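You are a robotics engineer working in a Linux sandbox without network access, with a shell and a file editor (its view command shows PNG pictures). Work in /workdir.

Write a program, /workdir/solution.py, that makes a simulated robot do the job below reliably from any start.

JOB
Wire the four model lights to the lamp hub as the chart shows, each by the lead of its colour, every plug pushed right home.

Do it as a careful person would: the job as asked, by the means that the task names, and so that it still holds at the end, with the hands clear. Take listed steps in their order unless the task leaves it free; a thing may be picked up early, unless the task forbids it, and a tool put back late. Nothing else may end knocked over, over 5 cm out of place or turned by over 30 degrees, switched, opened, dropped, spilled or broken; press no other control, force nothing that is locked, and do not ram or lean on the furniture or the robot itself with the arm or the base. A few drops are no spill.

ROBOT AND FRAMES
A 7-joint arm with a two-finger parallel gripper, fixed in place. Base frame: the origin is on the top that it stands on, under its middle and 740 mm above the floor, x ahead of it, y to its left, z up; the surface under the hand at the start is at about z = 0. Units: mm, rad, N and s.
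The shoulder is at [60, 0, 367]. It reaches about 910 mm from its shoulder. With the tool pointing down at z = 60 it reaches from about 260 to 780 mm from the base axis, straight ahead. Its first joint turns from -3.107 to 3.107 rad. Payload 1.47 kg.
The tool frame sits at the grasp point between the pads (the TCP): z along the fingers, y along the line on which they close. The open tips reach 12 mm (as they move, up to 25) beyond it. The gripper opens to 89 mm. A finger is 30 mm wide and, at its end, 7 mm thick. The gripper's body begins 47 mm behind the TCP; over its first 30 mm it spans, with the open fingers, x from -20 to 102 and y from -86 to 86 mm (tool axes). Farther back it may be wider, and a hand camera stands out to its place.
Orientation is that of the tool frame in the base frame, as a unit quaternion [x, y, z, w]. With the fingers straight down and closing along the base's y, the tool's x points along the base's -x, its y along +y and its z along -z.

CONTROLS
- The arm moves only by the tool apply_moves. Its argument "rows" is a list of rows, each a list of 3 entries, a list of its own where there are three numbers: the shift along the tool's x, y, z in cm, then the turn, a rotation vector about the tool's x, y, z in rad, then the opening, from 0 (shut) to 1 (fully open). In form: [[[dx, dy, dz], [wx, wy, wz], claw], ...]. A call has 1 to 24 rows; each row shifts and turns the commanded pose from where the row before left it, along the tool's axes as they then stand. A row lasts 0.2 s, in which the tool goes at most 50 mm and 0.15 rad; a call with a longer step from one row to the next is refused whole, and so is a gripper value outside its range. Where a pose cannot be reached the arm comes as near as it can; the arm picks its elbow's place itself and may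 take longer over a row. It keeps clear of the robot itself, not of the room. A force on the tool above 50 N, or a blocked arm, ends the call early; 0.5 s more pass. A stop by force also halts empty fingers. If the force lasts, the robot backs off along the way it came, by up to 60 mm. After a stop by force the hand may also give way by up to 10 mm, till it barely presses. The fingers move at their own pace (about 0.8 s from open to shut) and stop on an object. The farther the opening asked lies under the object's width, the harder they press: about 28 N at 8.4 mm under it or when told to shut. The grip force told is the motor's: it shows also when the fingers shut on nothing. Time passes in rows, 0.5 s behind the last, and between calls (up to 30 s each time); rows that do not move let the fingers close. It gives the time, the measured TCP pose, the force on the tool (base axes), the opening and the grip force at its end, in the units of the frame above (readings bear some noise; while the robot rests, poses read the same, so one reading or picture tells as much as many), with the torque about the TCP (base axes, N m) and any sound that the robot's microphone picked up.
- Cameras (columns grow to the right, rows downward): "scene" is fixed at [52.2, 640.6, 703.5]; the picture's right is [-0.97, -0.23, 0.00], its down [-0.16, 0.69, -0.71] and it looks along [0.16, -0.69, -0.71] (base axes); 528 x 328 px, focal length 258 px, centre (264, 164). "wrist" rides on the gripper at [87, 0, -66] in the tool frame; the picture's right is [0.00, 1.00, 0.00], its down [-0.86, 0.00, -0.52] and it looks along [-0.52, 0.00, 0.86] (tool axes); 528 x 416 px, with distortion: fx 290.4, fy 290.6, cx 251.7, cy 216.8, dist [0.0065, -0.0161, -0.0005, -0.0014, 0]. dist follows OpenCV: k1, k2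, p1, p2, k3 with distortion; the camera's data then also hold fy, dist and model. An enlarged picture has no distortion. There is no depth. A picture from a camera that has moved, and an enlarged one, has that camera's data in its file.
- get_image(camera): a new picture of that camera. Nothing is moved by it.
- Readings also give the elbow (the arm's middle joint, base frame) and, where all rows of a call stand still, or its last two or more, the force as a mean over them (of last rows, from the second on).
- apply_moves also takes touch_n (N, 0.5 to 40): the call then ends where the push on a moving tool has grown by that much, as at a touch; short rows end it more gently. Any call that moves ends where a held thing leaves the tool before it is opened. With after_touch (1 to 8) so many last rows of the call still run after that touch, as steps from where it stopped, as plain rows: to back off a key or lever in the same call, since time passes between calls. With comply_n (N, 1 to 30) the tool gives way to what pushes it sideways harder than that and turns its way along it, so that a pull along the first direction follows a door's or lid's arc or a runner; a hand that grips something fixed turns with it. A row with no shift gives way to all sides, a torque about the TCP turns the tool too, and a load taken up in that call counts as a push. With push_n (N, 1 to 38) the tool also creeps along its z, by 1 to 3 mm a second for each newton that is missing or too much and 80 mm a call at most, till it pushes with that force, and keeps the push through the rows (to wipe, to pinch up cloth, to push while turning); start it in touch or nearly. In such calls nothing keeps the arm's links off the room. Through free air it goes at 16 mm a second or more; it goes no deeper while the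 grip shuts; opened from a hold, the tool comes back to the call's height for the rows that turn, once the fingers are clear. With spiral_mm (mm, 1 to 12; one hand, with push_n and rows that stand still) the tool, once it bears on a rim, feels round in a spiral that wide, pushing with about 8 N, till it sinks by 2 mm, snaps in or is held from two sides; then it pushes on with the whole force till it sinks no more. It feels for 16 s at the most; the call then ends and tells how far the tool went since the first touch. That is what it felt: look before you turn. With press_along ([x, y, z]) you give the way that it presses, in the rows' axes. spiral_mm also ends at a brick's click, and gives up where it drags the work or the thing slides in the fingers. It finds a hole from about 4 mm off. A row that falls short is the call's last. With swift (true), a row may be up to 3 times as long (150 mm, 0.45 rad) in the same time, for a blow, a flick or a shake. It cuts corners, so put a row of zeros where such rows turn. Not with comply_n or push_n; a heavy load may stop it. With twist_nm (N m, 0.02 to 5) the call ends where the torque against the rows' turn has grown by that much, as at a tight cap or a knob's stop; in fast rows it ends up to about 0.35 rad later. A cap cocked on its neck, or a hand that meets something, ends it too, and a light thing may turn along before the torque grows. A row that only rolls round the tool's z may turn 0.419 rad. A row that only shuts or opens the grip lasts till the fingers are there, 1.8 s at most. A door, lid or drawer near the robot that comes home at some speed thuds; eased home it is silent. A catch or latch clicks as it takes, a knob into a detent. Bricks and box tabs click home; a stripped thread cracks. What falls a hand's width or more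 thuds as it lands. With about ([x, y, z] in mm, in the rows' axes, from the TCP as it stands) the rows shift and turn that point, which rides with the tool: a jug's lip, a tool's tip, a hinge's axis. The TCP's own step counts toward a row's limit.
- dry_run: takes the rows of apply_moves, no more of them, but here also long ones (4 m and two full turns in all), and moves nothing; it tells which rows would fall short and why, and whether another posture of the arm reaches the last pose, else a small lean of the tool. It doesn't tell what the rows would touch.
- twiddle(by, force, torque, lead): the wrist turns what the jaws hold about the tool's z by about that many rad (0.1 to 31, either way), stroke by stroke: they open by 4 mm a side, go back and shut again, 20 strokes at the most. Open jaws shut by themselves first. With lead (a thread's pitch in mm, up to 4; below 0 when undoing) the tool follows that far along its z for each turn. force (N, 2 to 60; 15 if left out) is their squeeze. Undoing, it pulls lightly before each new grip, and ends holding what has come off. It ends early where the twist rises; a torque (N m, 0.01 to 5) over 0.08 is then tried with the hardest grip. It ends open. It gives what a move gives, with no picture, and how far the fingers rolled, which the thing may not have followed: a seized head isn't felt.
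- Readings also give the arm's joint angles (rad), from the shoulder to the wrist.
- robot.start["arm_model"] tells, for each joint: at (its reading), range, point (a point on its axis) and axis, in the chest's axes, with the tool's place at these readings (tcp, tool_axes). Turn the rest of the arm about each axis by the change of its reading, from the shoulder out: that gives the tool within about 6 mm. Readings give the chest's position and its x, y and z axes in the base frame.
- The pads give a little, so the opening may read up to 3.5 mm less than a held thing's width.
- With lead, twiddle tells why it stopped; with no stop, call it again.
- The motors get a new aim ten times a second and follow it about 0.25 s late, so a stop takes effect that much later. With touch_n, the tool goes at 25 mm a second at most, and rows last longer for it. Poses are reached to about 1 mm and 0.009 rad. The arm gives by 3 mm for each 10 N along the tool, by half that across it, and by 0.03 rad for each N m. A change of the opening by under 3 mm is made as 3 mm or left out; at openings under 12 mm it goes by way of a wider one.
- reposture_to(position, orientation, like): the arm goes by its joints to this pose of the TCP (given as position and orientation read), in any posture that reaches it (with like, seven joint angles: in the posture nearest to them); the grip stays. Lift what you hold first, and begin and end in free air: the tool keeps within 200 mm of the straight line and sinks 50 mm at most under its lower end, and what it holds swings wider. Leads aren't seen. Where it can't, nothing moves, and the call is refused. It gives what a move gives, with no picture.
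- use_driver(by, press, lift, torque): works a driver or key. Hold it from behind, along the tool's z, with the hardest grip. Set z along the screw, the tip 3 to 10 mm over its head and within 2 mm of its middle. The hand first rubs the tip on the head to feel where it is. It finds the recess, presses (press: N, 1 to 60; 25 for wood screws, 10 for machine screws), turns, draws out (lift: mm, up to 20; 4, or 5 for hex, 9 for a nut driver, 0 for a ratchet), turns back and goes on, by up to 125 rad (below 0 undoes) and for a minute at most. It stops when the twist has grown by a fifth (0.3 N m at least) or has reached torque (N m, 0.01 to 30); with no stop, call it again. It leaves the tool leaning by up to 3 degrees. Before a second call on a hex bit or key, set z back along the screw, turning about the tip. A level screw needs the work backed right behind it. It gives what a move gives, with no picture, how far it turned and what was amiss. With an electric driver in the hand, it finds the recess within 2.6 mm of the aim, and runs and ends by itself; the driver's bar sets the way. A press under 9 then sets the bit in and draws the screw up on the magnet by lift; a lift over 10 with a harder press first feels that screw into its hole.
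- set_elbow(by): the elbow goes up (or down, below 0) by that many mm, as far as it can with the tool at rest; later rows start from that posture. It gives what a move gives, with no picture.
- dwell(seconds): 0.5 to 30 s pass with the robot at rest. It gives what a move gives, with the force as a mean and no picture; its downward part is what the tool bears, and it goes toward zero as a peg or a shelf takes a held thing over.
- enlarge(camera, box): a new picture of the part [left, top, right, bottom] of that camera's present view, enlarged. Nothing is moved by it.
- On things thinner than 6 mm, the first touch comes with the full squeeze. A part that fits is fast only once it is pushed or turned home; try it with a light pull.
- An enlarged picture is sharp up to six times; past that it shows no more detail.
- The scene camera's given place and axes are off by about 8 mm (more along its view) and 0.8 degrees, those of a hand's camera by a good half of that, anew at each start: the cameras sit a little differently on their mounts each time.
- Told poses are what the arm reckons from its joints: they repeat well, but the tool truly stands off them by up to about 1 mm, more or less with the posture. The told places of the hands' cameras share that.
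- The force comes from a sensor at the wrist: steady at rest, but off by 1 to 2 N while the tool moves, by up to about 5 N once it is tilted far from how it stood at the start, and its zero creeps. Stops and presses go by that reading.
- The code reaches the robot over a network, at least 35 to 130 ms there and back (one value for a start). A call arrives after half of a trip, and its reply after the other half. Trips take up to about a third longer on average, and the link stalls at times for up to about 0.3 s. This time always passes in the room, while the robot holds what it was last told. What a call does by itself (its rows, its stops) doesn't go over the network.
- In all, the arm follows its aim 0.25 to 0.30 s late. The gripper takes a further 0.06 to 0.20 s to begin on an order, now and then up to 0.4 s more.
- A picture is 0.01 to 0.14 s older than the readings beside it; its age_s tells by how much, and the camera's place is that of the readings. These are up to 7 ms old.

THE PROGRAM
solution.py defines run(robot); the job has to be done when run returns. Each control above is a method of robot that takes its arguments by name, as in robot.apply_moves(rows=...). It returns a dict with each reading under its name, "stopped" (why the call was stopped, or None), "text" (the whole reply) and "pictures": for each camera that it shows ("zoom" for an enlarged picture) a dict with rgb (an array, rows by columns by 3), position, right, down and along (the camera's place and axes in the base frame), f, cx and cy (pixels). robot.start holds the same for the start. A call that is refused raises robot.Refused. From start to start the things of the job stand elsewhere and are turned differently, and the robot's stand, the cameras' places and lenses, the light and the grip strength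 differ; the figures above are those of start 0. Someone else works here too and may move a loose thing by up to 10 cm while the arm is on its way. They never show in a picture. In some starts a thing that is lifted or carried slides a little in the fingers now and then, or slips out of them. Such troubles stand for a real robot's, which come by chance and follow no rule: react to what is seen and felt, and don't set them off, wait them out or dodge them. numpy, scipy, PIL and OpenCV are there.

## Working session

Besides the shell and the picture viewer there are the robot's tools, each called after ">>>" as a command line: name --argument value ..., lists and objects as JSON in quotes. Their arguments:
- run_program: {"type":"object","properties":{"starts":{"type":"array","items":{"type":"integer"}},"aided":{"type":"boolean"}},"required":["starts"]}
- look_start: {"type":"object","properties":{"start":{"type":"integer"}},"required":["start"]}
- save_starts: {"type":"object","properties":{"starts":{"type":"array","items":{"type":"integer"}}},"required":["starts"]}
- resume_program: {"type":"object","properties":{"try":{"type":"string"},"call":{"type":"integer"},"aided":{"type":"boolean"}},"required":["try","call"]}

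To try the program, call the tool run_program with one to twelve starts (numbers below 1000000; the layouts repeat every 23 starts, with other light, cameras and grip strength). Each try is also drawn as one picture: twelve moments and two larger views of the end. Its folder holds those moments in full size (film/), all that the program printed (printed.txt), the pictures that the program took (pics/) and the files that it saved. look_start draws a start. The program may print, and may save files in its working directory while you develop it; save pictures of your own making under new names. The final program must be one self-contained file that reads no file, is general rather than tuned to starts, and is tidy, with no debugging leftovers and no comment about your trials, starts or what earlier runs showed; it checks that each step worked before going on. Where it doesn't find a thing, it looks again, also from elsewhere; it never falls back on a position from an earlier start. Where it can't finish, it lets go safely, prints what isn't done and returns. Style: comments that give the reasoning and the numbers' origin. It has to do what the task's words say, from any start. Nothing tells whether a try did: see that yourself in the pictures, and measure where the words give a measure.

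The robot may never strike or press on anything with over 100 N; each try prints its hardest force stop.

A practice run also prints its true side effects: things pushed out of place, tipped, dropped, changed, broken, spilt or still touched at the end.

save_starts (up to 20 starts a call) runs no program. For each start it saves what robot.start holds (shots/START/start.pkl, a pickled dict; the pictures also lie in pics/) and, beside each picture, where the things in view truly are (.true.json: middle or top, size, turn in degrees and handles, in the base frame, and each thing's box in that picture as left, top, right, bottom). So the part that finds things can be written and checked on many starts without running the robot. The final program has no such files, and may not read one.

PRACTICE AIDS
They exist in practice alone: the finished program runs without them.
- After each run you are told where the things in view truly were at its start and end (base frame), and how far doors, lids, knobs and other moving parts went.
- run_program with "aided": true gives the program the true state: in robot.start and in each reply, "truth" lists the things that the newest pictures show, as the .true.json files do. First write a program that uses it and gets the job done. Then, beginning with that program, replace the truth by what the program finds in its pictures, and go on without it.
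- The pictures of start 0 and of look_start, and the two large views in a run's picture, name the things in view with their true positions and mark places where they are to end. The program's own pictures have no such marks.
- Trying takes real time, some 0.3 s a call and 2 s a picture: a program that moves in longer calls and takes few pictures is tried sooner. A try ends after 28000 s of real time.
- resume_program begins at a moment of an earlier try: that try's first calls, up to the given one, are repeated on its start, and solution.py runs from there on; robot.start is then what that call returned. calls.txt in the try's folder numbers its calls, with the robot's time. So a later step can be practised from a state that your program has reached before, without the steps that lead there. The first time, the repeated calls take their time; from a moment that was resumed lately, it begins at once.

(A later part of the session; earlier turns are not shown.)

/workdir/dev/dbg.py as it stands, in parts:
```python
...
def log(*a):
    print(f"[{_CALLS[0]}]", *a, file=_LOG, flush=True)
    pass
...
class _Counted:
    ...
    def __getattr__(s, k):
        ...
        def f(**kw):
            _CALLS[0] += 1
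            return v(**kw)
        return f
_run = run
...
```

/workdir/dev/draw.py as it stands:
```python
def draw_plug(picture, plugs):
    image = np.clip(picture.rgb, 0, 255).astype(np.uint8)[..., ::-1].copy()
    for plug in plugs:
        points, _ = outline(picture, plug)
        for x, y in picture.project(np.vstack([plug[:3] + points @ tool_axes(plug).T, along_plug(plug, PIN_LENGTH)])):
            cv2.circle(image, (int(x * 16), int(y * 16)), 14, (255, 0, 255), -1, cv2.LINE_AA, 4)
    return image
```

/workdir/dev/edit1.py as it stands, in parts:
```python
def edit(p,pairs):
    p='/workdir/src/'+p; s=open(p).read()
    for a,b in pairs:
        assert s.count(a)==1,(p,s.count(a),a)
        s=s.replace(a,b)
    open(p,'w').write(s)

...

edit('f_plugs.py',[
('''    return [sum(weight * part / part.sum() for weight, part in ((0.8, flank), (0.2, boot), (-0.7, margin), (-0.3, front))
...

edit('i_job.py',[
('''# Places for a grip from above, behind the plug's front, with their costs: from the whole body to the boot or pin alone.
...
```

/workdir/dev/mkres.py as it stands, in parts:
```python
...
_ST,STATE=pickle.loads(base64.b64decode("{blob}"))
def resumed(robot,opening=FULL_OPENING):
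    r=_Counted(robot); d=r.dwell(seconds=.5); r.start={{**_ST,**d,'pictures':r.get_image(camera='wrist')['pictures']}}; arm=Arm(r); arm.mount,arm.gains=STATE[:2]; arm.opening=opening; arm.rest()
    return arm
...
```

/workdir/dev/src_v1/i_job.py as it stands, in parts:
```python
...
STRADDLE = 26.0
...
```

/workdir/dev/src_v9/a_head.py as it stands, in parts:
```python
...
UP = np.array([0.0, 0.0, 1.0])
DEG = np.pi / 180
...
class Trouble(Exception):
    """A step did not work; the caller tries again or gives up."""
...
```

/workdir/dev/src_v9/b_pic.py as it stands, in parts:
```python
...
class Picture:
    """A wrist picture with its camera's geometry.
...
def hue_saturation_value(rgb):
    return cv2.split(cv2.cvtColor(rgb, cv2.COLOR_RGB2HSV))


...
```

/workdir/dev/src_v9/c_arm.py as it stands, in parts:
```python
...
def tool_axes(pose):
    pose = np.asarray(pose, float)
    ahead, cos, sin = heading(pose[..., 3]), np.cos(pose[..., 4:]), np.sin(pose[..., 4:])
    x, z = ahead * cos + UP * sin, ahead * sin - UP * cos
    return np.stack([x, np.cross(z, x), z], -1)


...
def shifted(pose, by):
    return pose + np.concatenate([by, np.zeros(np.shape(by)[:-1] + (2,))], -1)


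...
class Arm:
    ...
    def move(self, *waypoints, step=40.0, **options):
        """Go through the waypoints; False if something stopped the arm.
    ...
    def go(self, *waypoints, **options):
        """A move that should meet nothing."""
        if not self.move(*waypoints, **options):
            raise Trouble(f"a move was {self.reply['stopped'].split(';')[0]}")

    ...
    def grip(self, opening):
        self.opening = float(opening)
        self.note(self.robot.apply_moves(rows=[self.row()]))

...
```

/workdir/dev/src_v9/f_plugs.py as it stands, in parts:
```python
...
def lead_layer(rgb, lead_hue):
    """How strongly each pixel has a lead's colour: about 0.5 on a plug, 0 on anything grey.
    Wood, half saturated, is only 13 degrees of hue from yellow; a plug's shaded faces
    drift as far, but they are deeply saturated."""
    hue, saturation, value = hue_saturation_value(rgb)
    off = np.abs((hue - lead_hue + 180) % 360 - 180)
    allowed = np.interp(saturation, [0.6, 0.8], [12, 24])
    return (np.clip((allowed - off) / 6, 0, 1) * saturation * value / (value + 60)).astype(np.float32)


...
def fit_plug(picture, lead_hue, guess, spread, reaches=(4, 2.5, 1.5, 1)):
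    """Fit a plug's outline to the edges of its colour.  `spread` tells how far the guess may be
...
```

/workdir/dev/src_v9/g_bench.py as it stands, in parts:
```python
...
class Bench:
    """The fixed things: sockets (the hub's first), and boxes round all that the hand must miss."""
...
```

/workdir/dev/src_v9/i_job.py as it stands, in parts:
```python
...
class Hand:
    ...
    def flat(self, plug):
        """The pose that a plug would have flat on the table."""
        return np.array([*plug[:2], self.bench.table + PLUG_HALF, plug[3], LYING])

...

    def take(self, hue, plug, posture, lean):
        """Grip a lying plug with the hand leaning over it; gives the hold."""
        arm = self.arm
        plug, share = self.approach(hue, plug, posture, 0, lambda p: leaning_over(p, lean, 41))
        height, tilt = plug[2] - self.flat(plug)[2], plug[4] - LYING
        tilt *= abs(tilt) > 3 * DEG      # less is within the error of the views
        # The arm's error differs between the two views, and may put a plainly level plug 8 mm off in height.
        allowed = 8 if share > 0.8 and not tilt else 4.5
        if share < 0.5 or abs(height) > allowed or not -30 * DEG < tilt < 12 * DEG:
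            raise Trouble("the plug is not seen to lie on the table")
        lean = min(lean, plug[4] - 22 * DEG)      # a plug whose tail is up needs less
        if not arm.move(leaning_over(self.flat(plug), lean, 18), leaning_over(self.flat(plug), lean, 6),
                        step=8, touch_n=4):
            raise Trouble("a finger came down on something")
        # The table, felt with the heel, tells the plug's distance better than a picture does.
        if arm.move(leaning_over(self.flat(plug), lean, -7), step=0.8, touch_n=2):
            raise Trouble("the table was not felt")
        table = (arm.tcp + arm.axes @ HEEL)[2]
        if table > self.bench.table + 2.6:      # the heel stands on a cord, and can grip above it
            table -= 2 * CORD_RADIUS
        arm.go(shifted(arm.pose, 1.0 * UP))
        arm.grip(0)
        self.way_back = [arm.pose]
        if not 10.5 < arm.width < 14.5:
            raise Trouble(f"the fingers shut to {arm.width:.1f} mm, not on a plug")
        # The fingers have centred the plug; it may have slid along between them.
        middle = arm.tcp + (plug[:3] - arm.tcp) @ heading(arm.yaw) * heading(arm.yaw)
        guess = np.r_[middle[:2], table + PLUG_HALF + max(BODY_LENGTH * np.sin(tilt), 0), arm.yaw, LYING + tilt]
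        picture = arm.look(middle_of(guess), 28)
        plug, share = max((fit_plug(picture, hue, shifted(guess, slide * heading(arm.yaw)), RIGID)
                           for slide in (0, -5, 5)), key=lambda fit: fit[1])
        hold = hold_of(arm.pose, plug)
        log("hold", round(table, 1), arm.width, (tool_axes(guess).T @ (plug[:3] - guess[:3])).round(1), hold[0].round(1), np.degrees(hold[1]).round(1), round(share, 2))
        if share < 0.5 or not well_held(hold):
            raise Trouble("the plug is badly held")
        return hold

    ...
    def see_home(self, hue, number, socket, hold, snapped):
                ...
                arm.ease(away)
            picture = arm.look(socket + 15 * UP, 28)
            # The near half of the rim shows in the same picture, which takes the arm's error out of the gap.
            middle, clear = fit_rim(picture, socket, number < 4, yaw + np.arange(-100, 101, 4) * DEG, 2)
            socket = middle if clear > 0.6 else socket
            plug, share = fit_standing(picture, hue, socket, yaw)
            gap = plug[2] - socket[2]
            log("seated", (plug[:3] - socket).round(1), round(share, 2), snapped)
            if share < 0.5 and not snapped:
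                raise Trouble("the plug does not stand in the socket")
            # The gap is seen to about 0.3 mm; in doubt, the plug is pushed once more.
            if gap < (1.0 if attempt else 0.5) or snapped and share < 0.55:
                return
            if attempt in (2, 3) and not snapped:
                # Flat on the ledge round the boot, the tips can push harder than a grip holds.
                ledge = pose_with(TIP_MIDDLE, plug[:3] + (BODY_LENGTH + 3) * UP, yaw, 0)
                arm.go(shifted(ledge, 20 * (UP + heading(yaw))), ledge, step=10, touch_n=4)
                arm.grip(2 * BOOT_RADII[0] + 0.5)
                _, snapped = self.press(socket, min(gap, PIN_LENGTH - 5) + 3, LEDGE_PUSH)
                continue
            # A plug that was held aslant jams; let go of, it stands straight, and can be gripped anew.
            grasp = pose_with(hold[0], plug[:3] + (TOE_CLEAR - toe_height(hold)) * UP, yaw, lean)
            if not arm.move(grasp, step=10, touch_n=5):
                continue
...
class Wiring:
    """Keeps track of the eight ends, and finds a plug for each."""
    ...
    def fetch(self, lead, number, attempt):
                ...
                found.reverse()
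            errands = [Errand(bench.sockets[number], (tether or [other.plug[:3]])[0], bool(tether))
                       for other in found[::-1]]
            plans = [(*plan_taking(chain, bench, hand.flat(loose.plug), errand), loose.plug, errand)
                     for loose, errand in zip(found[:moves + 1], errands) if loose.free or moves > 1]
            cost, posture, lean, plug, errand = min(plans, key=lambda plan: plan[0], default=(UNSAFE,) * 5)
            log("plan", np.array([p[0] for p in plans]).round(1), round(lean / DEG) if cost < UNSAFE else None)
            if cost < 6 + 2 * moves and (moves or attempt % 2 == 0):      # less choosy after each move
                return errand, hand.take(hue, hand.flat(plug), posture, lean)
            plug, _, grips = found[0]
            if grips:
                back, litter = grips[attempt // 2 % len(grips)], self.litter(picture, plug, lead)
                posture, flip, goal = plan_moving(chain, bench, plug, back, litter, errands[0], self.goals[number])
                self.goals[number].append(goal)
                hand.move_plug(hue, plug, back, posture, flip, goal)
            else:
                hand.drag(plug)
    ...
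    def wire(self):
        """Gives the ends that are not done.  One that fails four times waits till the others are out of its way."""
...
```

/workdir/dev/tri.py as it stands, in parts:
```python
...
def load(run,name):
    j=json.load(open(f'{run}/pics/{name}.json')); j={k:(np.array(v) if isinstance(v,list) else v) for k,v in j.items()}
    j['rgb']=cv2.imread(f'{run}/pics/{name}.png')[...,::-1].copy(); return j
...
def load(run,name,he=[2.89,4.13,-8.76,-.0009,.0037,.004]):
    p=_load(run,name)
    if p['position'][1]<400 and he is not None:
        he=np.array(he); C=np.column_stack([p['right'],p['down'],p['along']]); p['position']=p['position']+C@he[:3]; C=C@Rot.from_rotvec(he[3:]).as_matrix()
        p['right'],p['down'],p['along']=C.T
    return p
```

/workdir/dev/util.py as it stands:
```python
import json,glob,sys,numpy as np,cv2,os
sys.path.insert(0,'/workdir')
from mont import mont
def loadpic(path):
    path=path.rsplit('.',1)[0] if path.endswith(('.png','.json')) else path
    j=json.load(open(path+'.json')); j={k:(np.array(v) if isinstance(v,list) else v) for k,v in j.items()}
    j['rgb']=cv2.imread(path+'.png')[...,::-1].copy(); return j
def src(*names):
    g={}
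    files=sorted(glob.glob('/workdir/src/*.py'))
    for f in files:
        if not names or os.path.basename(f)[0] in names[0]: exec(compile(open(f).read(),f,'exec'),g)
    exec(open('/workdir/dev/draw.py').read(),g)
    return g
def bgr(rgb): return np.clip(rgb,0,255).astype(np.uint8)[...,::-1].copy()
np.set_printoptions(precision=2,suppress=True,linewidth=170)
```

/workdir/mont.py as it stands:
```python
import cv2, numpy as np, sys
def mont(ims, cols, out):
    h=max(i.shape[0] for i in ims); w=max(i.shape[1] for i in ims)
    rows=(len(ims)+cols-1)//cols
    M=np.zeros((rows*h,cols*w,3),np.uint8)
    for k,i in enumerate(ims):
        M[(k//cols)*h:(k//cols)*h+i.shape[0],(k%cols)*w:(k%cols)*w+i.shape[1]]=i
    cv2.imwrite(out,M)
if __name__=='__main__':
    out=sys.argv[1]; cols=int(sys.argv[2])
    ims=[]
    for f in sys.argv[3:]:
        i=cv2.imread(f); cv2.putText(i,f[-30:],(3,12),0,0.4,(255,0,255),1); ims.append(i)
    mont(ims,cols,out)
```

View /workdir/v/a.png

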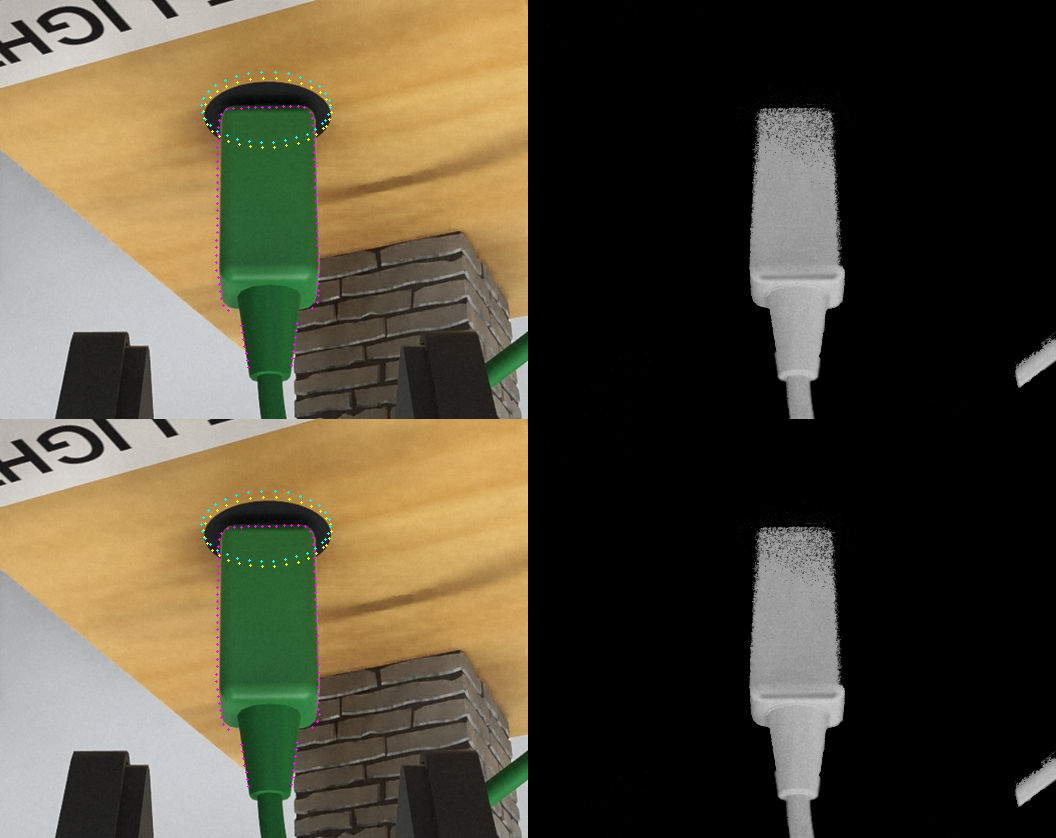

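```bash
cd /workdir && cat > dev/t51.py <<'E'
from util import *
import pickle
from multiprocessing import Pool
G=src('abcdef'); globals().update(G)
old=G['lead_layer']
def new(rgb, lead_hue):
    hue, saturation, value = hue_saturation_value(rgb)
    off = np.abs((hue - lead_hue + 180) % 360 - 180)
    allowed = np.interp(saturation, [0.6, 0.8], [12, 24]) if abs(lead_hue-37)<60 else 26
    return (np.clip((allowed - off) / 6, 0, 1) * saturation * value / (value + 60)).astype(np.float32)
def one(d):
    mount,gains,S,front,hues,lights=pickle.load(open(d+'/cal.pkl','rb'))
    fs=sorted([f for f in glob.glob(d+'/pics/*.png') if not os.path.basename(f).startswith('000')],key=lambda p:int(os.path.basename(p).split('_')[0]))
    f=open(d+'/fits.pkl','rb'); R=[]
    while True:
        try: R.append(pickle.load(f))
        except EOFError: break
    out=[]
    G['lead_layer']=new
    for r in R:
        if abs(r['hue']-37)>60 and r['who'] in ('<genexpr>','hold_seen','loose_plugs','approach') and r['spread'][0]!=0.5 or (abs(r['hue']-37)>60 and r['who']=='approach'):
            p=Picture(loadpic(fs[r['pics'][0]]),mount,gains)
            a,sa=r['result']; b,sb=fit_plug(p,r['hue'],r['guess'],r['spread'])
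            kind=r['who']+str(r['spread'][0])+('g' if r['hue']>0 else 'b')
            out.append((kind,d[-2:],r['call'],sa,sb,*(tool_axes(a).T@(b[:3]-a[:3]))))
    return out
if __name__=='__main__':
    with Pool(2) as pool: O=sum(pool.map(one,sorted(glob.glob('runs/056_*'))),[])
    for kind in sorted({o[0] for o in O}):
        A=np.array([o[3:] for o in O if o[0]==kind]); k=A[:,0]>.45
        print(kind,len(A),'share',A[k,:2].mean(0).round(2),'min',np.percentile(A[k,:2],5,axis=0).round(2),'shift',np.median(A[k,2:],0).round(2),np.percentile(np.abs(A[k,2:]),95,axis=0).round(2))
    for o in O:
        if o[4]<o[3]-.08 or (np.abs(o[5:]).max()>1 and max(o[3:5])>.5) or (o[0][0]=='l' and (o[3]>.5)!=(o[4]>.5)): print(o[:3],np.round(o[3:],2))
E
time python3 dev/t51.py
```

```text
<genexpr>0.03b 52 share [0.98 0.98] min [0.85 0.85] shift [ 0.    0.   -0.02] [0.   0.03 0.09]
<genexpr>0.03g 52 share [0.83 0.95] min [0.51 0.82] shift [ 0. -0.  0.] [0.   0.11 0.3 ]
<genexpr>0.05b 75 share [0.93 0.92] min [0.72 0.71] shift [-0.  0. -0.] [0.   0.06 0.26]
<genexpr>0.05g 78 share [0.9  0.89] min [0.69 0.72] shift [ 0.   -0.    0.01] [0.   0.16 0.82]
approach0.5b 132 share [0.96 0.96] min [0.93 0.92] shift [-0.01  0.   -0.  ] [0.03 0.02 0.04]
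approach0.5g 224 share [0.89 0.89] min [0.53 0.53] shift [ 0.01 -0.    0.  ] [0.17 0.15 0.16]
hold_seen0.05b 81 share [0.88 0.87] min [0.71 0.7 ] shift [0.   0.02 0.03] [0.   0.34 0.14]
hold_seen0.05g 81 share [0.72 0.82] min [0.52 0.62] shift [ 0.   -0.02  0.12] [0.   0.54 0.86]
loose_plugs3b 53 share [0.98 0.98] min [0.93 0.93] shift [-0.09 -0.   -0.01] [0.76 0.11 0.15]
loose_plugs3g 86 share [0.92 0.93] min [0.59 0.6 ] shift [ 0.55 -0.04  0.03] [3.06 0.93 0.99]
('loose_plugs3g', '71', 341) [ 0.93  0.94  2.75 -0.71  0.74]
('loose_plugs3g', '71', 342) [ 0.86  0.94  2.81 -0.43  1.15]
('loose_plugs3g', '71', 365) [ 0.93  0.94  3.43 -0.86  0.97]
('loose_plugs3g', '71', 366) [0.99 1.   2.66 0.5  0.29]
('loose_plugs3g', '71', 389) [ 0.93  0.94  3.35 -0.86  0.93]
('loose_plugs3g', '71', 390) [ 1.    1.    2.48  0.74 -0.06]
('<genexpr>0.05g', '71', 402) [ 0.97  0.78  0.    0.29 -0.  ]
('<genexpr>0.05g', '71', 402) [ 0.97  0.8   0.    0.29 -0.  ]
('<genexpr>0.05g', '71', 402) [ 0.97  0.77  0.    0.28 -0.  ]
('hold_seen0.05g', '71', 416) [0.82 0.6  0.   0.13 0.09]
('loose_plugs3g', '71', 447) [ 1.    1.    2.69 -0.77 -0.6 ]
('<genexpr>0.05g', '71', 459) [ 0.74  0.93 -0.   -0.12 -1.82]
('<genexpr>0.03g', '71', 505) [ 0.43  0.99 -0.01 -0.47  3.19]
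('hold_seen0.05b', '71', 624) [ 0.89  0.8  -0.    0.14  0.04]
('hold_seen0.05g', '73', 469) [ 0.57  0.95 -0.    0.25  1.01]
('loose_plugs3g', '79', 356) [ 1.    1.    3.1  -0.96  0.15]
('loose_plugs3g', '79', 357) [ 1.    1.    2.53 -0.55  0.09]
('loose_plugs3g', '79', 380) [ 1.    1.    2.74 -0.83  0.09]
('loose_plugs3g', '79', 409) [ 1.    1.    2.64 -0.82  0.09]
('loose_plugs3g', '79', 410) [1.   1.   1.9  0.05 0.35]
('loose_plugs3g', '79', 433) [ 1.    1.    2.71 -0.82  0.13]
('loose_plugs3g', '79', 434) [ 1.    1.    1.38 -0.21 -0.04]
('hold_seen0.05g', '79', 516) [0.72 0.98 0.   0.01 1.24]
('<genexpr>0.03g', '79', 530) [ 0.45  0.96  0.04 -0.51  5.21]
('loose_plugs3g', '81', 483) [ 1.    1.    2.45 -0.6  -0.59]
('loose_plugs3g', '81', 541) [ 1.    1.    2.31 -0.55 -0.53]
('<genexpr>0.03g', '81', 583) [ 0.36  0.85 -0.    0.67  8.52]
('loose_plugs3g', '88', 336) [ 0.94  0.93  1.16 -0.41  0.22]
('loose_plugs3g', '88', 337) [ 0.93  0.89  1.53 -0.39  0.37]
('loose_plugs3g', '88', 408) [ 0.94  0.91  1.11 -0.39  0.21]
('<genexpr>0.05g', '88', 421) [ 0.97  0.81  0.   -0.05  1.11]
('<genexpr>0.03g', '88', 532) [ 0.39  1.   -0.06 -0.62  7.41]
('loose_plugs3b', '88', 547) [ 0.94  1.   -1.02  0.19 -0.51]
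('<genexpr>0.05b', '88', 617) [ 0.79  1.   -0.    0.02 -1.04]
('<genexpr>0.05g', '89', 497) [ 0.94  0.77  0.   -0.03  1.43]
('loose_plugs3g', '89', 598) [ 0.6   0.67 -0.14  2.6   0.02]
('loose_plugs3g', '89', 967) [ 0.6   0.66  0.02  3.23 -0.18]
('loose_plugs3g', '90', 333) [ 0.93  0.94  2.68 -0.64  0.55]
('loose_plugs3g', '90', 357) [ 0.93  0.94  2.56 -0.63  0.53]
('<genexpr>0.05g', '90', 370) [ 0.95  0.85 -0.   -0.08  0.02]
('<genexpr>0.05g', '90', 370) [ 0.96  0.85 -0.   -0.06  0.03]
('<genexpr>0.05g', '90', 370) [ 0.95  0.85 -0.   -0.08  0.03]
('loose_plugs3g', '90', 434) [ 1.    1.    2.06 -0.52 -0.49]
('loose_plugs3g', '91', 412) [ 1.    1.    1.52 -0.46 -0.01]
('loose_plugs3g', '91', 413) [ 1.    0.99  1.45 -0.32  0.01]
('loose_plugs3g', '91', 436) [ 1.    1.    2.58 -0.77  0.24]
('<genexpr>0.03g', '91', 536) [ 0.33  0.96  0.01 -0.47  1.72]
('<genexpr>0.03g', '91', 536) [0.4  0.96 0.05 1.17 6.68]
('hold_seen0.05b', '94', 358) [ 0.8   0.72  0.   -0.1   0.02]
('loose_plugs3g', '94', 456) [ 0.87  0.93  2.63 -0.58  0.85]
('loose_plugs3g', '94', 457) [ 0.8   0.94  0.75 -0.68  1.81]
('loose_plugs3g', '94', 480) [ 0.95  1.    3.56 -1.06  0.41]
('loose_plugs3g', '94', 481) [ 0.98  1.    1.87  0.03 -0.29]
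('<genexpr>0.05g', '94', 493) [ 0.64  0.76  0.   -0.3  -1.63]
('loose_plugs3g', '94', 538) [ 0.98  1.    3.11 -1.01 -0.63]
('loose_plugs3g', '95', 456) [ 0.95  0.91  1.03 -0.31  0.15]
('hold_seen0.05b', '95', 618) [ 0.79  0.7  -0.    0.07  0.05]
('loose_plugs3g', '96', 355) [ 1.    1.   -1.2  -0.09 -0.07]
('hold_seen0.05g', '96', 462) [ 0.59  0.85 -0.   -0.55  1.02]
('<genexpr>0.03g', '96', 478) [ 0.35  0.94 -0.03  1.3   7.89]
('<genexpr>0.05b', '96', 529) [ 0.97  0.82  0.   -0.01  0.8 ]
('hold_seen0.05b', '97', 462) [ 0.96  0.74 -0.   -0.34  0.07]
('loose_plugs3g', '97', 498) [ 0.89  0.93  2.76 -0.52  1.3 ]
('loose_plugs3g', '97', 499) [ 0.94  0.94  1.2  -0.07  0.99]
('loose_plugs3g', '97', 522) [ 0.93  0.94  2.97 -0.75  1.25]
('loose_plugs3g', '97', 523) [ 0.95  1.    2.03 -0.35  0.09]
('loose_plugs3g', '97', 579) [ 1.    1.    2.5  -0.75 -0.57]
('<genexpr>0.03g', '97', 621) [ 0.48  0.89  0.   -0.26  1.97]
real	0m57.350s
user	1m39.268s
sys	0m0.747s
```

```bash
cd /workdir && sed -i 's/^    allowed = .*/    allowed = np.interp(saturation, [0.6, 0.8] if abs(lead_hue-37)<60 else [0.35,0.55], [12, 24])/' dev/t51.py && python3 dev/t51.py
```

```text
<genexpr>0.03b 52 share [0.98 0.98] min [0.85 0.85] shift [ 0. -0. -0.] [0.   0.01 0.06]
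<genexpr>0.03g 52 share [0.83 0.97] min [0.51 0.86] shift [0.   0.   0.01] [0.01 0.2  0.15]
<genexpr>0.05b 75 share [0.93 0.93] min [0.72 0.7 ] shift [ 0.  0. -0.] [0.   0.07 0.12]
<genexpr>0.05g 78 share [0.9  0.91] min [0.69 0.71] shift [ 0. -0. -0.] [0.   0.15 0.32]
approach0.5b 132 share [0.96 0.96] min [0.93 0.93] shift [0. 0. 0.] [0.02 0.01 0.02]
approach0.5g 224 share [0.89 0.89] min [0.53 0.53] shift [ 0.  0. -0.] [0.01 0.01 0.01]
hold_seen0.05b 81 share [0.88 0.88] min [0.71 0.7 ] shift [0.   0.02 0.01] [0.   0.16 0.07]
hold_seen0.05g 81 share [0.72 0.78] min [0.52 0.58] shift [-0.   -0.    0.02] [0.   0.19 0.64]
loose_plugs3b 53 share [0.98 0.98] min [0.93 0.93] shift [0. 0. 0.] [0.17 0.01 0.04]
loose_plugs3g 86 share [0.92 0.92] min [0.59 0.59] shift [0. 0. 0.] [0.08 0.02 0.02]
('<genexpr>0.03g', '71', 505) [ 0.43  0.74 -0.01 -0.53  3.12]
('hold_seen0.05b', '71', 628) [0.91 0.83 0.   0.09 0.1 ]
('hold_seen0.05g', '79', 516) [ 0.72  0.89 -0.    0.02  1.09]
('<genexpr>0.03g', '79', 530) [ 0.45  0.88  0.04 -0.52  5.2 ]
('<genexpr>0.03g', '81', 583) [ 0.36  0.73 -0.    0.62  8.41]
('<genexpr>0.03g', '88', 532) [ 0.39  0.98 -0.06 -0.61  7.42]
('<genexpr>0.05b', '88', 617) [ 0.79  0.99 -0.    0.02 -1.04]
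('<genexpr>0.05g', '89', 1147) [ 0.77  0.89 -0.    0.04 -1.98]
('<genexpr>0.03g', '91', 536) [ 0.33  0.81  0.   -0.22  1.54]
('<genexpr>0.03g', '91', 536) [0.4  0.95 0.05 1.23 6.57]
('<genexpr>0.03g', '96', 478) [ 0.35  0.93 -0.03  1.3   7.91]
('<genexpr>0.03g', '97', 621) [ 0.48  0.99  0.   -0.3   1.89]
```

```bash
cd /workdir && cat src/h_plan.py; cat dev/edit4.py | head -20
```

```text
# --------------------------------------------------------------------------
# Routes.  The ways take one pose or a batch of them.
# --------------------------------------------------------------------------

# The socket that a plug is meant for, where its lead's other end is, and whether that end is plugged in.
Errand = collections.namedtuple("Errand", "socket other tied")

# The hand's leans over a lying plug, with their costs.  More lean puts more of the pads on the
# plug; at 67 degrees the hand's body meets the table, and under 45 the camera meets it at the socket.
LEANS = {60 * DEG: 0.0, 52 * DEG: 0.8, 45 * DEG: 2.0}
TIP_MIDDLE = np.array([0.0, 0, 25])      # the end of the nearly shut fingers, in the tool's axes
HEEL = np.array([-15.0, 0, 25])          # its corner that is lowest over a lying plug
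TOE = np.array([15.0, 0, 25])            # its corner that is lowest at the socket
TOE_CLEAR = 4.0                          # above the socket, when the plug is home
CARRY = 95.0                             # of a plug's front above the sockets: clear of seated plugs
ARC = 280.0                              # from its tether, a plug lifts all of a 440 mm cord, with slack to spare
UNSAFE = 100.0                           # the cost of a route that touches something or is out of reach


def from_above(plug, flip=0.0, back=BODY_LENGTH / 2):
    """The upright hand across a plug, that far behind its front; `flip` is 0 or a half turn.
    The tips end 2 mm below the plug's middle, which keeps them above any cord that lies beside it."""
    place = middle_of(plug) + (BODY_LENGTH / 2 - back) * heading(plug[..., 3])
    return pose_with(TIP_MIDDLE - [0, 0, 2], place, plug[..., 3] + flip, 0)


def beside(bench, plug, flip=0.0):
    """The upright hand over a plug and off to its open side, from where its height and tilt show."""
    left = heading(plug[3] + np.pi / 2)
    return shifted(from_above(plug, flip), 130 * UP + np.copysign(100, (bench.spot(0, 150) - plug[:3]) @ left) * left)


def leaning_over(plug, lean, clear=1.0):
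    """The hand leaning back over a lying plug, with its heel that far above the table."""
    back = TOE_CLEAR + (TOE - HEEL)[0] * np.cos(lean)
    return pose_with(HEEL, along_plug(plug, -back) + (clear - PLUG_HALF) * UP, plug[..., 3], lean)


def high_over(pose):
    """The upright hand at the safe height; no nearer to the base than where the robot can change its posture."""
    return np.array([*pose[:2] * max(430 / np.linalg.norm(pose[:2]), 1), HIGH, pose[3], 0])


def hold_of(hand, plug):
    """How a plug sits in the hand: its front in the tool's axes, and its lean less the hand's."""
    return tool_axes(hand).T @ (plug[:3] - hand[:3]), plug[4] - hand[4]


def toe_height(hold):
    """How far the fingers stay above the socket when a plug so held is home."""
    point, lean = hold
    return (TOE - point) @ tool_axes([0, 0, 0, 0, -lean])[2]


def well_held(hold):
    """Whether a plug so held lies between the pads, and goes in far enough to stand before they meet the socket."""
    return -2.5 < toe_height(hold) < BODY_LENGTH / 2 and 10 * DEG < hold[1] < 55 * DEG


def way_to_move(bench, grasp, down):
    """From one place to another on the table; coming down forward lays the cord straight behind."""
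    lift = (60 if bench.ahead(grasp) > 60 else 140) * UP      # the second clears the seated plugs' cords
    return [shifted(grasp, lift), shifted(down, lift - 30 * heading(down[..., 3])), shifted(down, 20 * UP)]


def way_to_socket(bench, hand, hold, errand, yaw):
    """From leaning over a plug to holding it upright in a socket.  A first end stays low, so that the
    other is only dragged.  A second end goes in an arc, which lifts the cord off the seated plugs, and
    dips behind the hub: the slack then falls to the back, clear of the sockets and the loose leads."""
    def aloft(place):
        rise = ARC ** 2 - np.sum((place - other)[:2] ** 2) if tied else 0
        return at_height(place, socket[2] + np.sqrt(max(rise, CARRY ** 2)))

    (point, lean), (socket, other, tied) = hold, errand
    start = hand[:3] + tool_axes(hand) @ point
    over = socket + CARRY * UP
    if tied:
        # The hand keeps between the inner lights' models while it is behind the row.  It faces the front
        # there, so that the cord keeps to one side of it; changing sides would take the cord under the plug.
        behind = bench.spot(np.clip(bench.across(socket + other - bench.hub) / 2, -60, 60), -60, 140)
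        before = bench.spot(np.clip(bench.across(socket), -110, 110), 20, over[2] + 10)
        square = yaw + wrapped(bearing(bench.front) - yaw)
        middle = [(aloft(behind), square, 0), (behind, square, 0), (before, square, -lean)]
    else:
        middle = [(aloft((start + socket) / 2 + 30 * bench.front), yaw, 0), (over + 60 * bench.front, yaw, -lean)]
    stations = [(aloft(start), hand[3], 10 * DEG), *middle, (over, yaw, -lean), (socket, yaw, -lean)]
    return [shifted(hand, 40 * UP), *(pose_with(point, *station) for station in stations)]


def risk_cost(risk):
    return 3 * risk + 5 * risk ** 2 + UNSAFE * (risk > 1)


def turns(starts, ends):
    """All ways of turning from each start to each end, short of 250 degrees: which start, which end, how far."""
    short = wrapped(ends - np.reshape(starts, (-1, 1)))
    turn = np.stack([short, short - 2 * np.pi * np.sign(short)], -1)
    rows, cols, _ = np.nonzero(np.abs(turn) < 250 * DEG)
    return rows, cols, turn[np.abs(turn) < 250 * DEG]


def plan_stroke(chain, bench, corner, start, length, lean):
    """A posture and a level stroke that take a corner of the shut fingers from `start` that far to the front."""
    plans = [(UNSAFE, None, None)]
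    for turn in np.array([0, 30, -30, 60, -60]) * DEG:
        first = pose_with(corner, start, bearing(bench.front) + turn, lean)
        stroke = [shifted(first, 70 * UP), first, shifted(first, length * bench.front)]
        postures = chain.postures(high_over(first))
        if len(postures):
            _, risk = rehearse(chain, bench, postures, high_over(first), stroke, SHUT_HAND)
            costs = risk_cost(risk) + 0.3 * np.abs(postures[:, 2])
            plans.append((costs.min() + turn ** 2, postures[costs.argmin()], stroke))
    return min(plans, key=lambda plan: plan[0])[1:]


def pushing_risk(chain, q):
    """To push, the arm must aim some 15 mm beyond where it is, which it cannot at full stretch."""
    return 1.3 * shortfall(chain.reserve(q), 30)


def open_yaws(bench, socket):
    """The hand's yaws at a socket in which no neighbouring plug stands between it and the camera."""
    yaws = bearing(bench.front) + np.arange(-140, 141, 10) * DEG
    for offset in bench.sockets[list(bench.standing)] - socket:
        if np.linalg.norm(offset) < 1.5 * PORT_PITCH:
            yaws = yaws[np.abs(wrapped(yaws - bearing(offset))) > 35 * DEG]
    return yaws


def widest_yaws(chain, bench, q, hand, hold, socket):
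    """The farthest yaws to either side to which the hand can turn over a socket and go down; the nearer first."""
    yaws = hand[3] + wrapped(bearing(bench.front) - hand[3]) + open_yaws(bench, socket) - bearing(bench.front)
    way = [pose_with(hold[0], socket + height * UP, yaws, -hold[1]) for height in (CARRY, 0)]
    q, risk = rehearse(chain, bench, np.tile(q, (len(yaws), 1)), hand, way)
    safe = yaws[np.maximum(risk, pushing_risk(chain, q)) < 0.45] - hand[3]
    widest = sorted((safe.min(initial=0), safe.max(initial=0)), key=abs)
    return [hand[3] + turn for turn in widest if abs(turn) > 15 * DEG]


def plan_insertion(chain, bench, q, hand, hold, errand):
    """The ways on to a socket from some postures at one pose, the best first: cost, which posture, last yaw."""
    point, lean = hold
    yaws = open_yaws(bench, errand.socket)
    room = bench.hand_clearance(pose_with(point, errand.socket, yaws, -lean))
    rows, _, turn = turns(np.full(len(q), hand[3]), yaws[room > min(6, room.max() - 4)])
    yaw = hand[3] + turn
    q, risk = rehearse(chain, bench, q[rows], hand, way_to_socket(bench, hand, hold, errand, yaw))
    # Turning twists the lead, which may throw its loose end about.
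    cost = risk_cost(np.maximum(risk, pushing_risk(chain, q))) + 0.3 * turn ** 2
    # The cord falls on the side away from the camera.  A first end's should fall toward the rest of its lead,
    # in front, or it comes back across the socket; a second end's should fall to the back.
    off_front = np.abs(wrapped(yaw - bearing(bench.front)))
    cost += 0.6 * off_front ** 2 if errand.tied else np.interp(off_front, [40 * DEG, 130 * DEG], [3, 0])
    order = np.argsort(cost)
    return cost[order], rows[order], yaw[order]


def plan_taking(chain, bench, plug, errand):
    """The best way to take a lying plug for a socket: cost, the posture high over it, and the lean."""
    best, top = (UNSAFE, None, None), high_over(beside(bench, plug))
    postures = chain.postures(top)
    for lean, extra in LEANS.items():
        if len(postures) and extra < best[0]:
            grasp = leaning_over(plug, lean)
            q, risk = rehearse(chain, bench, postures, top, [beside(bench, plug), shifted(grasp, 40 * UP), grasp])
            if risk.min() <= 1:
                cost, rows, _ = plan_insertion(chain, bench, q, grasp, hold_of(grasp, plug), errand)
                cost += extra + (risk_cost(risk) + 0.3 * np.abs(postures[:, 2]))[rows]
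                if cost.min() < best[0]:
                    best = (cost.min(), postures[rows[cost.argmin()]], lean)
    return best


def open_places(bench, litter, plug, errand, earlier):
    """Poses in front of the row in which a plug could be set down, with their costs: a few for each yaw.
    `litter` holds the points of the table where something lies, `earlier` the poses that did not help."""
    across, ahead, yaw = (a.ravel() for a in np.meshgrid(
        np.arange(-260, 261, 20), np.arange(85, 206, 15), bearing(bench.front) + np.arange(18) * 20 * DEG))
    places = np.column_stack([bench.spot(across, ahead, PLUG_HALF), yaw, np.full(len(yaw), LYING)])
    tree = cKDTree(litter[:, :2])
    gap = np.min([tree.query(along_plug(places, d)[:, :2])[0] for d in (5, -15, -35)], 0)
    # The parted fingers reach 19 mm to either side; nearly as much again allows for the plug's settling.
    cost = 6 * shortfall(gap, 36) + np.linalg.norm(places[:, :3] - plug[:3], axis=1) / 300
    cost += 4 * shortfall(bench.hand_clearance(leaning_over(places, 52 * DEG)), 25)
    if errand.tied:      # the cord springs back unless it runs straight on into the plug, about 190 mm out
        away = places[:, :3] - errand.other
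        cost += 2 * wrapped(bearing(away) - yaw) ** 2 + ((np.linalg.norm(away, axis=1) - 190) / 40) ** 2
    else:      # the lead's loop, 200 mm behind the plug, should stay on the table
        cost += np.maximum(bench.ahead(along_plug(places, -200)) - TABLE_AHEAD, 0) / 20
    for pose in earlier:
        cost += 1.5 * (np.abs(wrapped(yaw - pose[3])) < 10 * DEG)
        cost += 1.5 * (np.linalg.norm((places - pose)[:, :2], axis=1) < 60)
    chosen = []
    for value in np.unique(yaw):
        left = np.flatnonzero(yaw == value)
        for _ in range(4):
            chosen.append(left[cost[left].argmin()])
            left = left[np.linalg.norm(places[left, :2] - places[chosen[-1], :2], axis=1) > 55]
    return places[chosen], cost[chosen]


def plan_moving(chain, bench, plug, back, litter, errand, earlier):
    """For a plug that lies badly: the posture high over it, the hand's flip, and a better pose for it."""
    places, costs = open_places(bench, litter, plug, errand, earlier)
    moves = []
    for flip in (0, np.pi):
        grasp, view = from_above(plug, flip, back), beside(bench, plug, flip)
        postures = chain.postures(high_over(view))
        if len(postures):
            low, risk = rehearse(chain, bench, postures, high_over(view), [view, shifted(grasp, 70 * UP), grasp])
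            rows, cols, turn = turns(np.full(len(postures), plug[3]), places[:, 3])
            goals = np.column_stack([places[cols, :3], plug[3] + turn, places[cols, 4]])
            _, more = rehearse(chain, bench, low[rows], grasp, way_to_move(bench, grasp, from_above(goals, flip, back)))
            cost = (costs[cols] + 0.25 * turn ** 2 + risk_cost(np.maximum(risk[rows], more))
                    + 0.3 * np.abs(postures[rows, 2]))
            moves += zip(cost, cols, postures[rows], [flip] * len(rows), goals)
    best, tried = (UNSAFE, None), set()
    for cost, place, posture, flip, goal in sorted(moves, key=lambda move: move[0]):
        if place not in tried and cost < best[0] - 1:
            tried.add(place)
            # Even a pose from which the plug cannot be taken yet is worth having, out in the open.
            cost += min(plan_taking(chain, bench, goal, errand)[0], 15)
            if cost < best[0]:
                best = (cost, (posture, flip, goal))
    if best[1] is None:
        raise Trouble("no safe way to move a plug was found")
    log("moving", round(best[0], 2), len(tried), best[1][1], best[1][2][:2].round(), np.degrees([plug[3], best[1][2][3]]).round())
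    return best[1]


exec(open('dev/edit1.py').read().split("edit('a_head.py'")[0])
edit('c_arm.py',[
('''    def nudge(self,''','''    def ease(self, *waypoints, tug=4):
        """A move out from among the cords; False if one holds the hand.  The weakest plug comes out at 5 N.
        A cord can hook on the camera's side of the gripper's body, and is shed by a step to the other side."""
        asides = iter(((-30, 0, 0), (-20, 25, 5), (-20, -25, 5), (-30, 0, 15), (25, 0, 15)))
        for pose in waypoints:
            while not self.move(pose, step=15, touch_n=tug):
                aside = next(asides, None)
                log("TUG", self.pose[:3].round(), np.degrees(self.pose[3:]).round(), self.force, aside)
                if aside is None:
                    return False
                aside = np.maximum(self.axes @ aside, [-np.inf, -np.inf, -5])      # hardly toward the table
                self.move(shifted(self.pose, aside), step=10, touch_n=tug)
        return True

    def nudge(self,'''),
('''                self.go(shifted(self.pose, (HIGH - self.tcp[2]) * UP))
''','''                free = self.ease(shifted(self.pose, (HIGH - self.tcp[2]) * UP))
        if not free:
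```

```bash
cd /workdir && grep -n "^STRADDLE" src/*.py; cat dev/x10.py dev/mkres.py; cat > dev/edit5.py <<'E'
exec(open('dev/edit1.py').read().split("edit('a_head.py'")[0])
edit('f_plugs.py',[
('''    Wood, half saturated, is only 13 degrees of hue from yellow; a plug's shaded faces
    drift as far, but they are deeply saturated."""
''','''    Wood, half saturated, is only 13 degrees of hue from yellow; a plug's shaded faces
    drift as far, but they are deeply saturated.  Green and blue are nothing like wood, and may be paler."""
'''),
('''    allowed = np.interp(saturation, [0.6, 0.8], [12, 24])
''','''    allowed = np.interp(saturation, [0.6, 0.8] if np.cos(lead_hue * DEG) > 0 else [0.35, 0.55], [12, 24])
''')])
edit('i_job.py',[
('''            if share < 0.5 and not snapped:
                raise Trouble("the plug does not stand in the socket")
            # The gap is seen to about 0.3 mm; in doubt, the plug is pushed once more.
            if gap < (1.0 if attempt else 0.5) or snapped and share < 0.55:
                return
''','''            if share < 0.5 and not snapped:
                raise Trouble("the plug does not stand in the socket")
            if share < 0.55 and snapped:      # cords hide it, but the snap puts it within a millimetre of home
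                plug, gap = socket, 0.9
            # The gap is seen to about 0.3 mm; in doubt, the plug is pushed once more.
            if gap < (1.0 if attempt else 0.5):
                return
'''),
('''        arm.go(shifted(arm.pose, 1.0 * UP))
        arm.grip(0)
''','''        arm.go(shifted(arm.pose, 1.0 * UP))
        arm.grip(0)
        for aside in (6, -12):      # a twisted cord can hold a plug on its edge; one finger alone rolls it over
            if arm.width > 17:
                log("ROLL", arm.width)
                arm.grip(STRADDLE)
                arm.move(shifted(arm.pose, aside * arm.axes[:, 1]), step=3, touch_n=3)
                arm.grip(0)
''')])
E
python3 dev/edit5.py && python3 - <<'E'
s=open('/workdir/dev/dbg.py').read()
s=s.replace("""            return v(**kw)
""","""            r = v(**kw)
            if r.get('stopped') and 'as much as was asked' not in r['stopped']: log('STOP', k, r['stopped'][:150], r.get('position'), r.get('ft_force'), {a: b for a, b in kw.items() if a != 'rows'})
            return r
""")
open('/workdir/dev/dbg.py','w').write(s)
E
grep -n "STOP" dev/dbg.py
```

```text
src/g_bench.py:18:STRADDLE = 24.0      # the opening for going over a plug
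def run(robot):
    arm=resumed(robot,STATE[8])
    bench=Bench(STATE[2],STATE[3]); bench.standing|=STATE[6]
    w=Wiring(arm,bench,STATE[4],STATE[5]); w.home|=STATE[6]; w.hand.aim_error=STATE[7]
    print(w.wire())
# usage: mkres.py run_dir script [state.pkl] -> solution.py that can be resumed
import sys,pickle,base64,glob,re,numpy as np
d,script=sys.argv[1:3]
n=int(re.search(r'start(\d+)',d).group(1))
sys.path.insert(0,'dev'); from util import loadpic
st=pickle.load(open('shots/0/start.pkl','rb'))
import os
if os.path.exists(d+'/start.pkl'): st=pickle.load(open(d+'/start.pkl','rb'))
else: st=pickle.load(open(f'shots/{n}/start.pkl','rb'))
st={k:v for k,v in st.items() if k not in('pictures','text')}
state=pickle.load(open(sys.argv[3] if len(sys.argv)>3 else d+'/cal.pkl','rb'))
blob=base64.b64encode(pickle.dumps((st,state))).decode()
code=''.join(open(f).read() for f in sorted(glob.glob('src/*.py')))+open('dev/dbg.py').read()
code+=f'''
import base64
_ST,STATE=pickle.loads(base64.b64decode("{blob}"))
def resumed(robot,opening=FULL_OPENING):
    r=_Counted(robot); d=r.dwell(seconds=.5); r.start={{**_ST,**d,'pictures':r.get_image(camera='wrist')['pictures']}}; arm=Arm(r); arm.mount,arm.gains=STATE[:2]; arm.opening=opening; arm.rest()
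    return arm
'''+open(script).read()
open('solution.py','w').write(code)
23:            if r.get('stopped') and 'as much as was asked' not in r['stopped']: log('STOP', k, r['stopped'][:150], r.get('position'), r.get('ft_force'), {a: b for a, b in kw.items() if a != 'rows'})
```

```bash
cd /workdir && cat > dev/edit6.py <<'E'
exec(open('dev/edit1.py').read().split("edit('a_head.py'")[0])
edit('i_job.py',[
('''      # cords hide it, but the snap puts it within a millimetre of home''','''      # cords hide it, so the snap and a second push have to do'''),
('''    def take(self, hue, plug, posture, lean):
        """Grip a lying plug with the hand leaning over it; gives the hold."""''',
'''    def take(self, hue, plug, posture, lean, insist):
        """Grip a lying plug with the hand leaning over it; gives the hold.
        To `insist` is to feel for a plug whose height the pictures leave in doubt."""'''),
('''        allowed = 8 if share > 0.8 and not tilt else 4.5''','''        allowed = 8 if insist or share > 0.8 and not tilt else 4.5'''),
('''hand.take(hue, hand.flat(plug), posture, lean)''','''hand.take(hue, hand.flat(plug), posture, lean, attempt > 1)'''),
])
E
python3 dev/edit6.py; cat > dev/x17.py <<'E'
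def run(robot):
    arm=resumed(robot,STATE[8])
    bench=Bench(STATE[2],STATE[3]); bench.standing|=STATE[6]
    w=Wiring(arm,bench,STATE[4],STATE[5]); w.home|=STATE[6]; w.hand.aim_error=STATE[7]
    w.ends=[e for e in w.ends if e[0]!=1]
    print(w.wire())
E
python3 dev/mkres.py runs/056_start89 dev/x17.py runs/056_start89/state_588.pkl
```

```text
(no output)
```

>>> resume_program --try "056_start89" --call 588

```text
start 89: the program ran to its end; ended at 1421 s after 191 calls; force stops 1, the hardest at 50 N; side effects: none; picture: runs/057_start89/film.png
truly, at the start (base frame, mm): blue lead middle [293.0, 288.0, 2.0]; blue plug middle [357.0, 407.0, 7.0], turned -148.0 degrees; blue plug middle [390.0, 370.0, 7.0], turned 134.0 degrees; red lead middle [116.0, 270.0, 2.0]; red plug middle [209.0, 368.0, 7.0], turned 44.0 degrees; red plug middle [231.0, 324.0, 7.0], turned -63.0 degrees; yellow lead middle [553.0, 521.0, 2.0]; yellow plug middle [429.0, 467.0, 7.0], turned -147.0 degrees; yellow plug middle [462.0, 431.0, 7.0], turned 61.0 degrees; green lead middle [502.0, 577.0, 2.0]; green plug middle [373.0, 539.0, 7.0], turned 126.0 degrees; green plug middle [401.0, 500.0, 7.0], turned 144.0 degrees; wiring chart middle [605.0, 165.0, 133.0], turned -133.0 degrees; pencil middle [198.0, -127.0, 4.0], turned -115.0 degrees
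truly, at the end (base frame, mm): blue lead middle [294.0, 288.0, 2.0]; blue plug middle [357.0, 407.0, 7.0], turned 64.0 degrees; blue plug middle [388.0, 372.0, 7.0], turned 15.0 degrees; red lead middle [543.0, 341.0, 45.0]; red plug middle [428.0, 280.0, 42.0], turned -175.0 degrees; red plug middle [601.0, 453.0, 42.0], turned -39.0 degrees; yellow lead middle [463.0, 270.0, 45.0]; yellow plug middle [513.0, 365.0, 42.0], turned -95.0 degrees; yellow plug middle [339.0, 191.0, 42.0], turned 154.0 degrees; green lead middle [354.0, 214.0, 59.0]; green plug middle [456.0, 308.0, 42.0], turned 155.0 degrees; green plug middle [258.0, 110.0, 42.0], turned 24.0 degrees; wiring chart middle [605.0, 165.0, 133.0], turned -133.0 degrees
Setback with lead 3's plug for its light: the fingers shut to 17.7 mm, not on a plug.
Setback with lead 3's plug for its light: the fingers shut to 1.9 mm, not on a plug.
Setback with lead 3's plug for its light: the fingers shut to 17.1 mm, not on a plug.
[]
```

```bash
cd /workdir && cut -c1-260 runs/057_start89/log.txt
```

```text
[3] == 2 7
[13] loose [265. 444.   6.] [133.  91.] 0.67 True [0.  0.3 0.3 0.8 1.3 2.4 2.2]
[13] plan [0.1] 60
[20] found [261.6 440.7   7.4] [139.6  87.2] 0.55 0.55
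[24] ROLL 18.0
[27] ROLL 18.3
[30] TROUBLE 2 7 the fingers shut to 17.7 mm, not on a plug
[37] == 2 7
[47] loose [261. 436.   7.] [138.  90.] 0.67 True [0.  0.3 0.3 0.8 1.3 2.4 2.2]
[47] plan [0.1] 60
[47] moving 1.4 1 0 [269. 411.] [138. 155.]
[54] found [260.3 436.3  14.3] [139.   99.2] 0.48 0.52
[57] TROUBLE 2 7 the fingers shut to 1.9 mm, not on a plug
[62] == 2 7
[72] loose [249. 412.   7.] [158.  89.] 0.63 True [0.  0.3 0.3 0.8 1.3 2.4 2.2]
[72] plan [0.2] 60
[79] found [248.9 410.5  11.7] [157.6  99.8] 0.59 0.53
[83] ROLL 18.3
[86] ROLL 18.0
[89] TROUBLE 2 7 the fingers shut to 17.1 mm, not on a plug
[96] == 2 7
[106] loose [250. 406.   6.] [155.  91.] 0.66 True [0.  0.3 0.3 0.8 1.3 2.4 2.2]
[106] plan [0.2] 60
[106] moving 1.71 1 0 [339. 481.] [155. 135.]
[113] found [250.2 402.2   8. ] [161.   88.3] 0.47 0.54
[129] loose [341. 486.   7.] [132.  88.] 0.6 True [0.  0.3 0.3 0.8 1.2 2.2 2.2]
[129] plan [0.6] 60
[136] found [340.9 485.7   7.8] [131.9  83.5] 0.59 0.73
[140] ROLL 17.7
[143] ROLL 17.7
[147] hold 0.0 13.3 [-0.   0.1 -1.3] [-1.   0.1 37.2] 23.9 0.99
[148] insert 0.19 [132. 115.  45.]
[154] yaw 115.0
[158] held [-0.  -0.1  0.4] 0.84 3.4
[160] held [-0.  -0.1 -0.3] 0.79 4.0
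[162] held [-0.  -0.5 -0.1] 0.66 4.9
[162] sight [ 0.8 -0.9  0.8] 3
[173] press 9.8:0/0 8.6:0/1 7.3:4/1 5.7:8/2 5.2:12/1 4.2:15/3 1.4:12/1S -0.1:14/2 -0.1:22/1
[177] seated [-0.1 -0.1 -0.4] 0.96 True
[186] check 3 1.0
[187] check 5 1.0
[188] check 0 1.0
[189] check 6 1.0
[190] check 2 1.0
[191] check 7 0.65
```

```bash
cd /workdir && cat > dev/edit7.py <<'E'
exec(open('dev/edit1.py').read().split("edit('a_head.py'")[0])
edit('i_job.py',[
('''        for aside in (6, -12):      # a twisted cord can hold a plug on its edge; one finger alone rolls it over
            if arm.width > 17:
                log("ROLL", arm.width)
                arm.grip(STRADDLE)
                arm.move(shifted(arm.pose, aside * arm.axes[:, 1]), step=3, touch_n=3)
                arm.grip(0)
''','')])
E
python3 dev/edit7.py; cat > solution.py <<'E'
def run(robot):
    print(robot.start['text'][:600])
    robot.enlarge(camera='wrist',box=[150,100,350,300])
    print(robot.apply_moves(rows=[[[0,0,0],[0,0,0],0]])['text'][:900])
    robot.enlarge(camera='wrist',box=[150,100,350,300])
E
```

```text
(no output)
```

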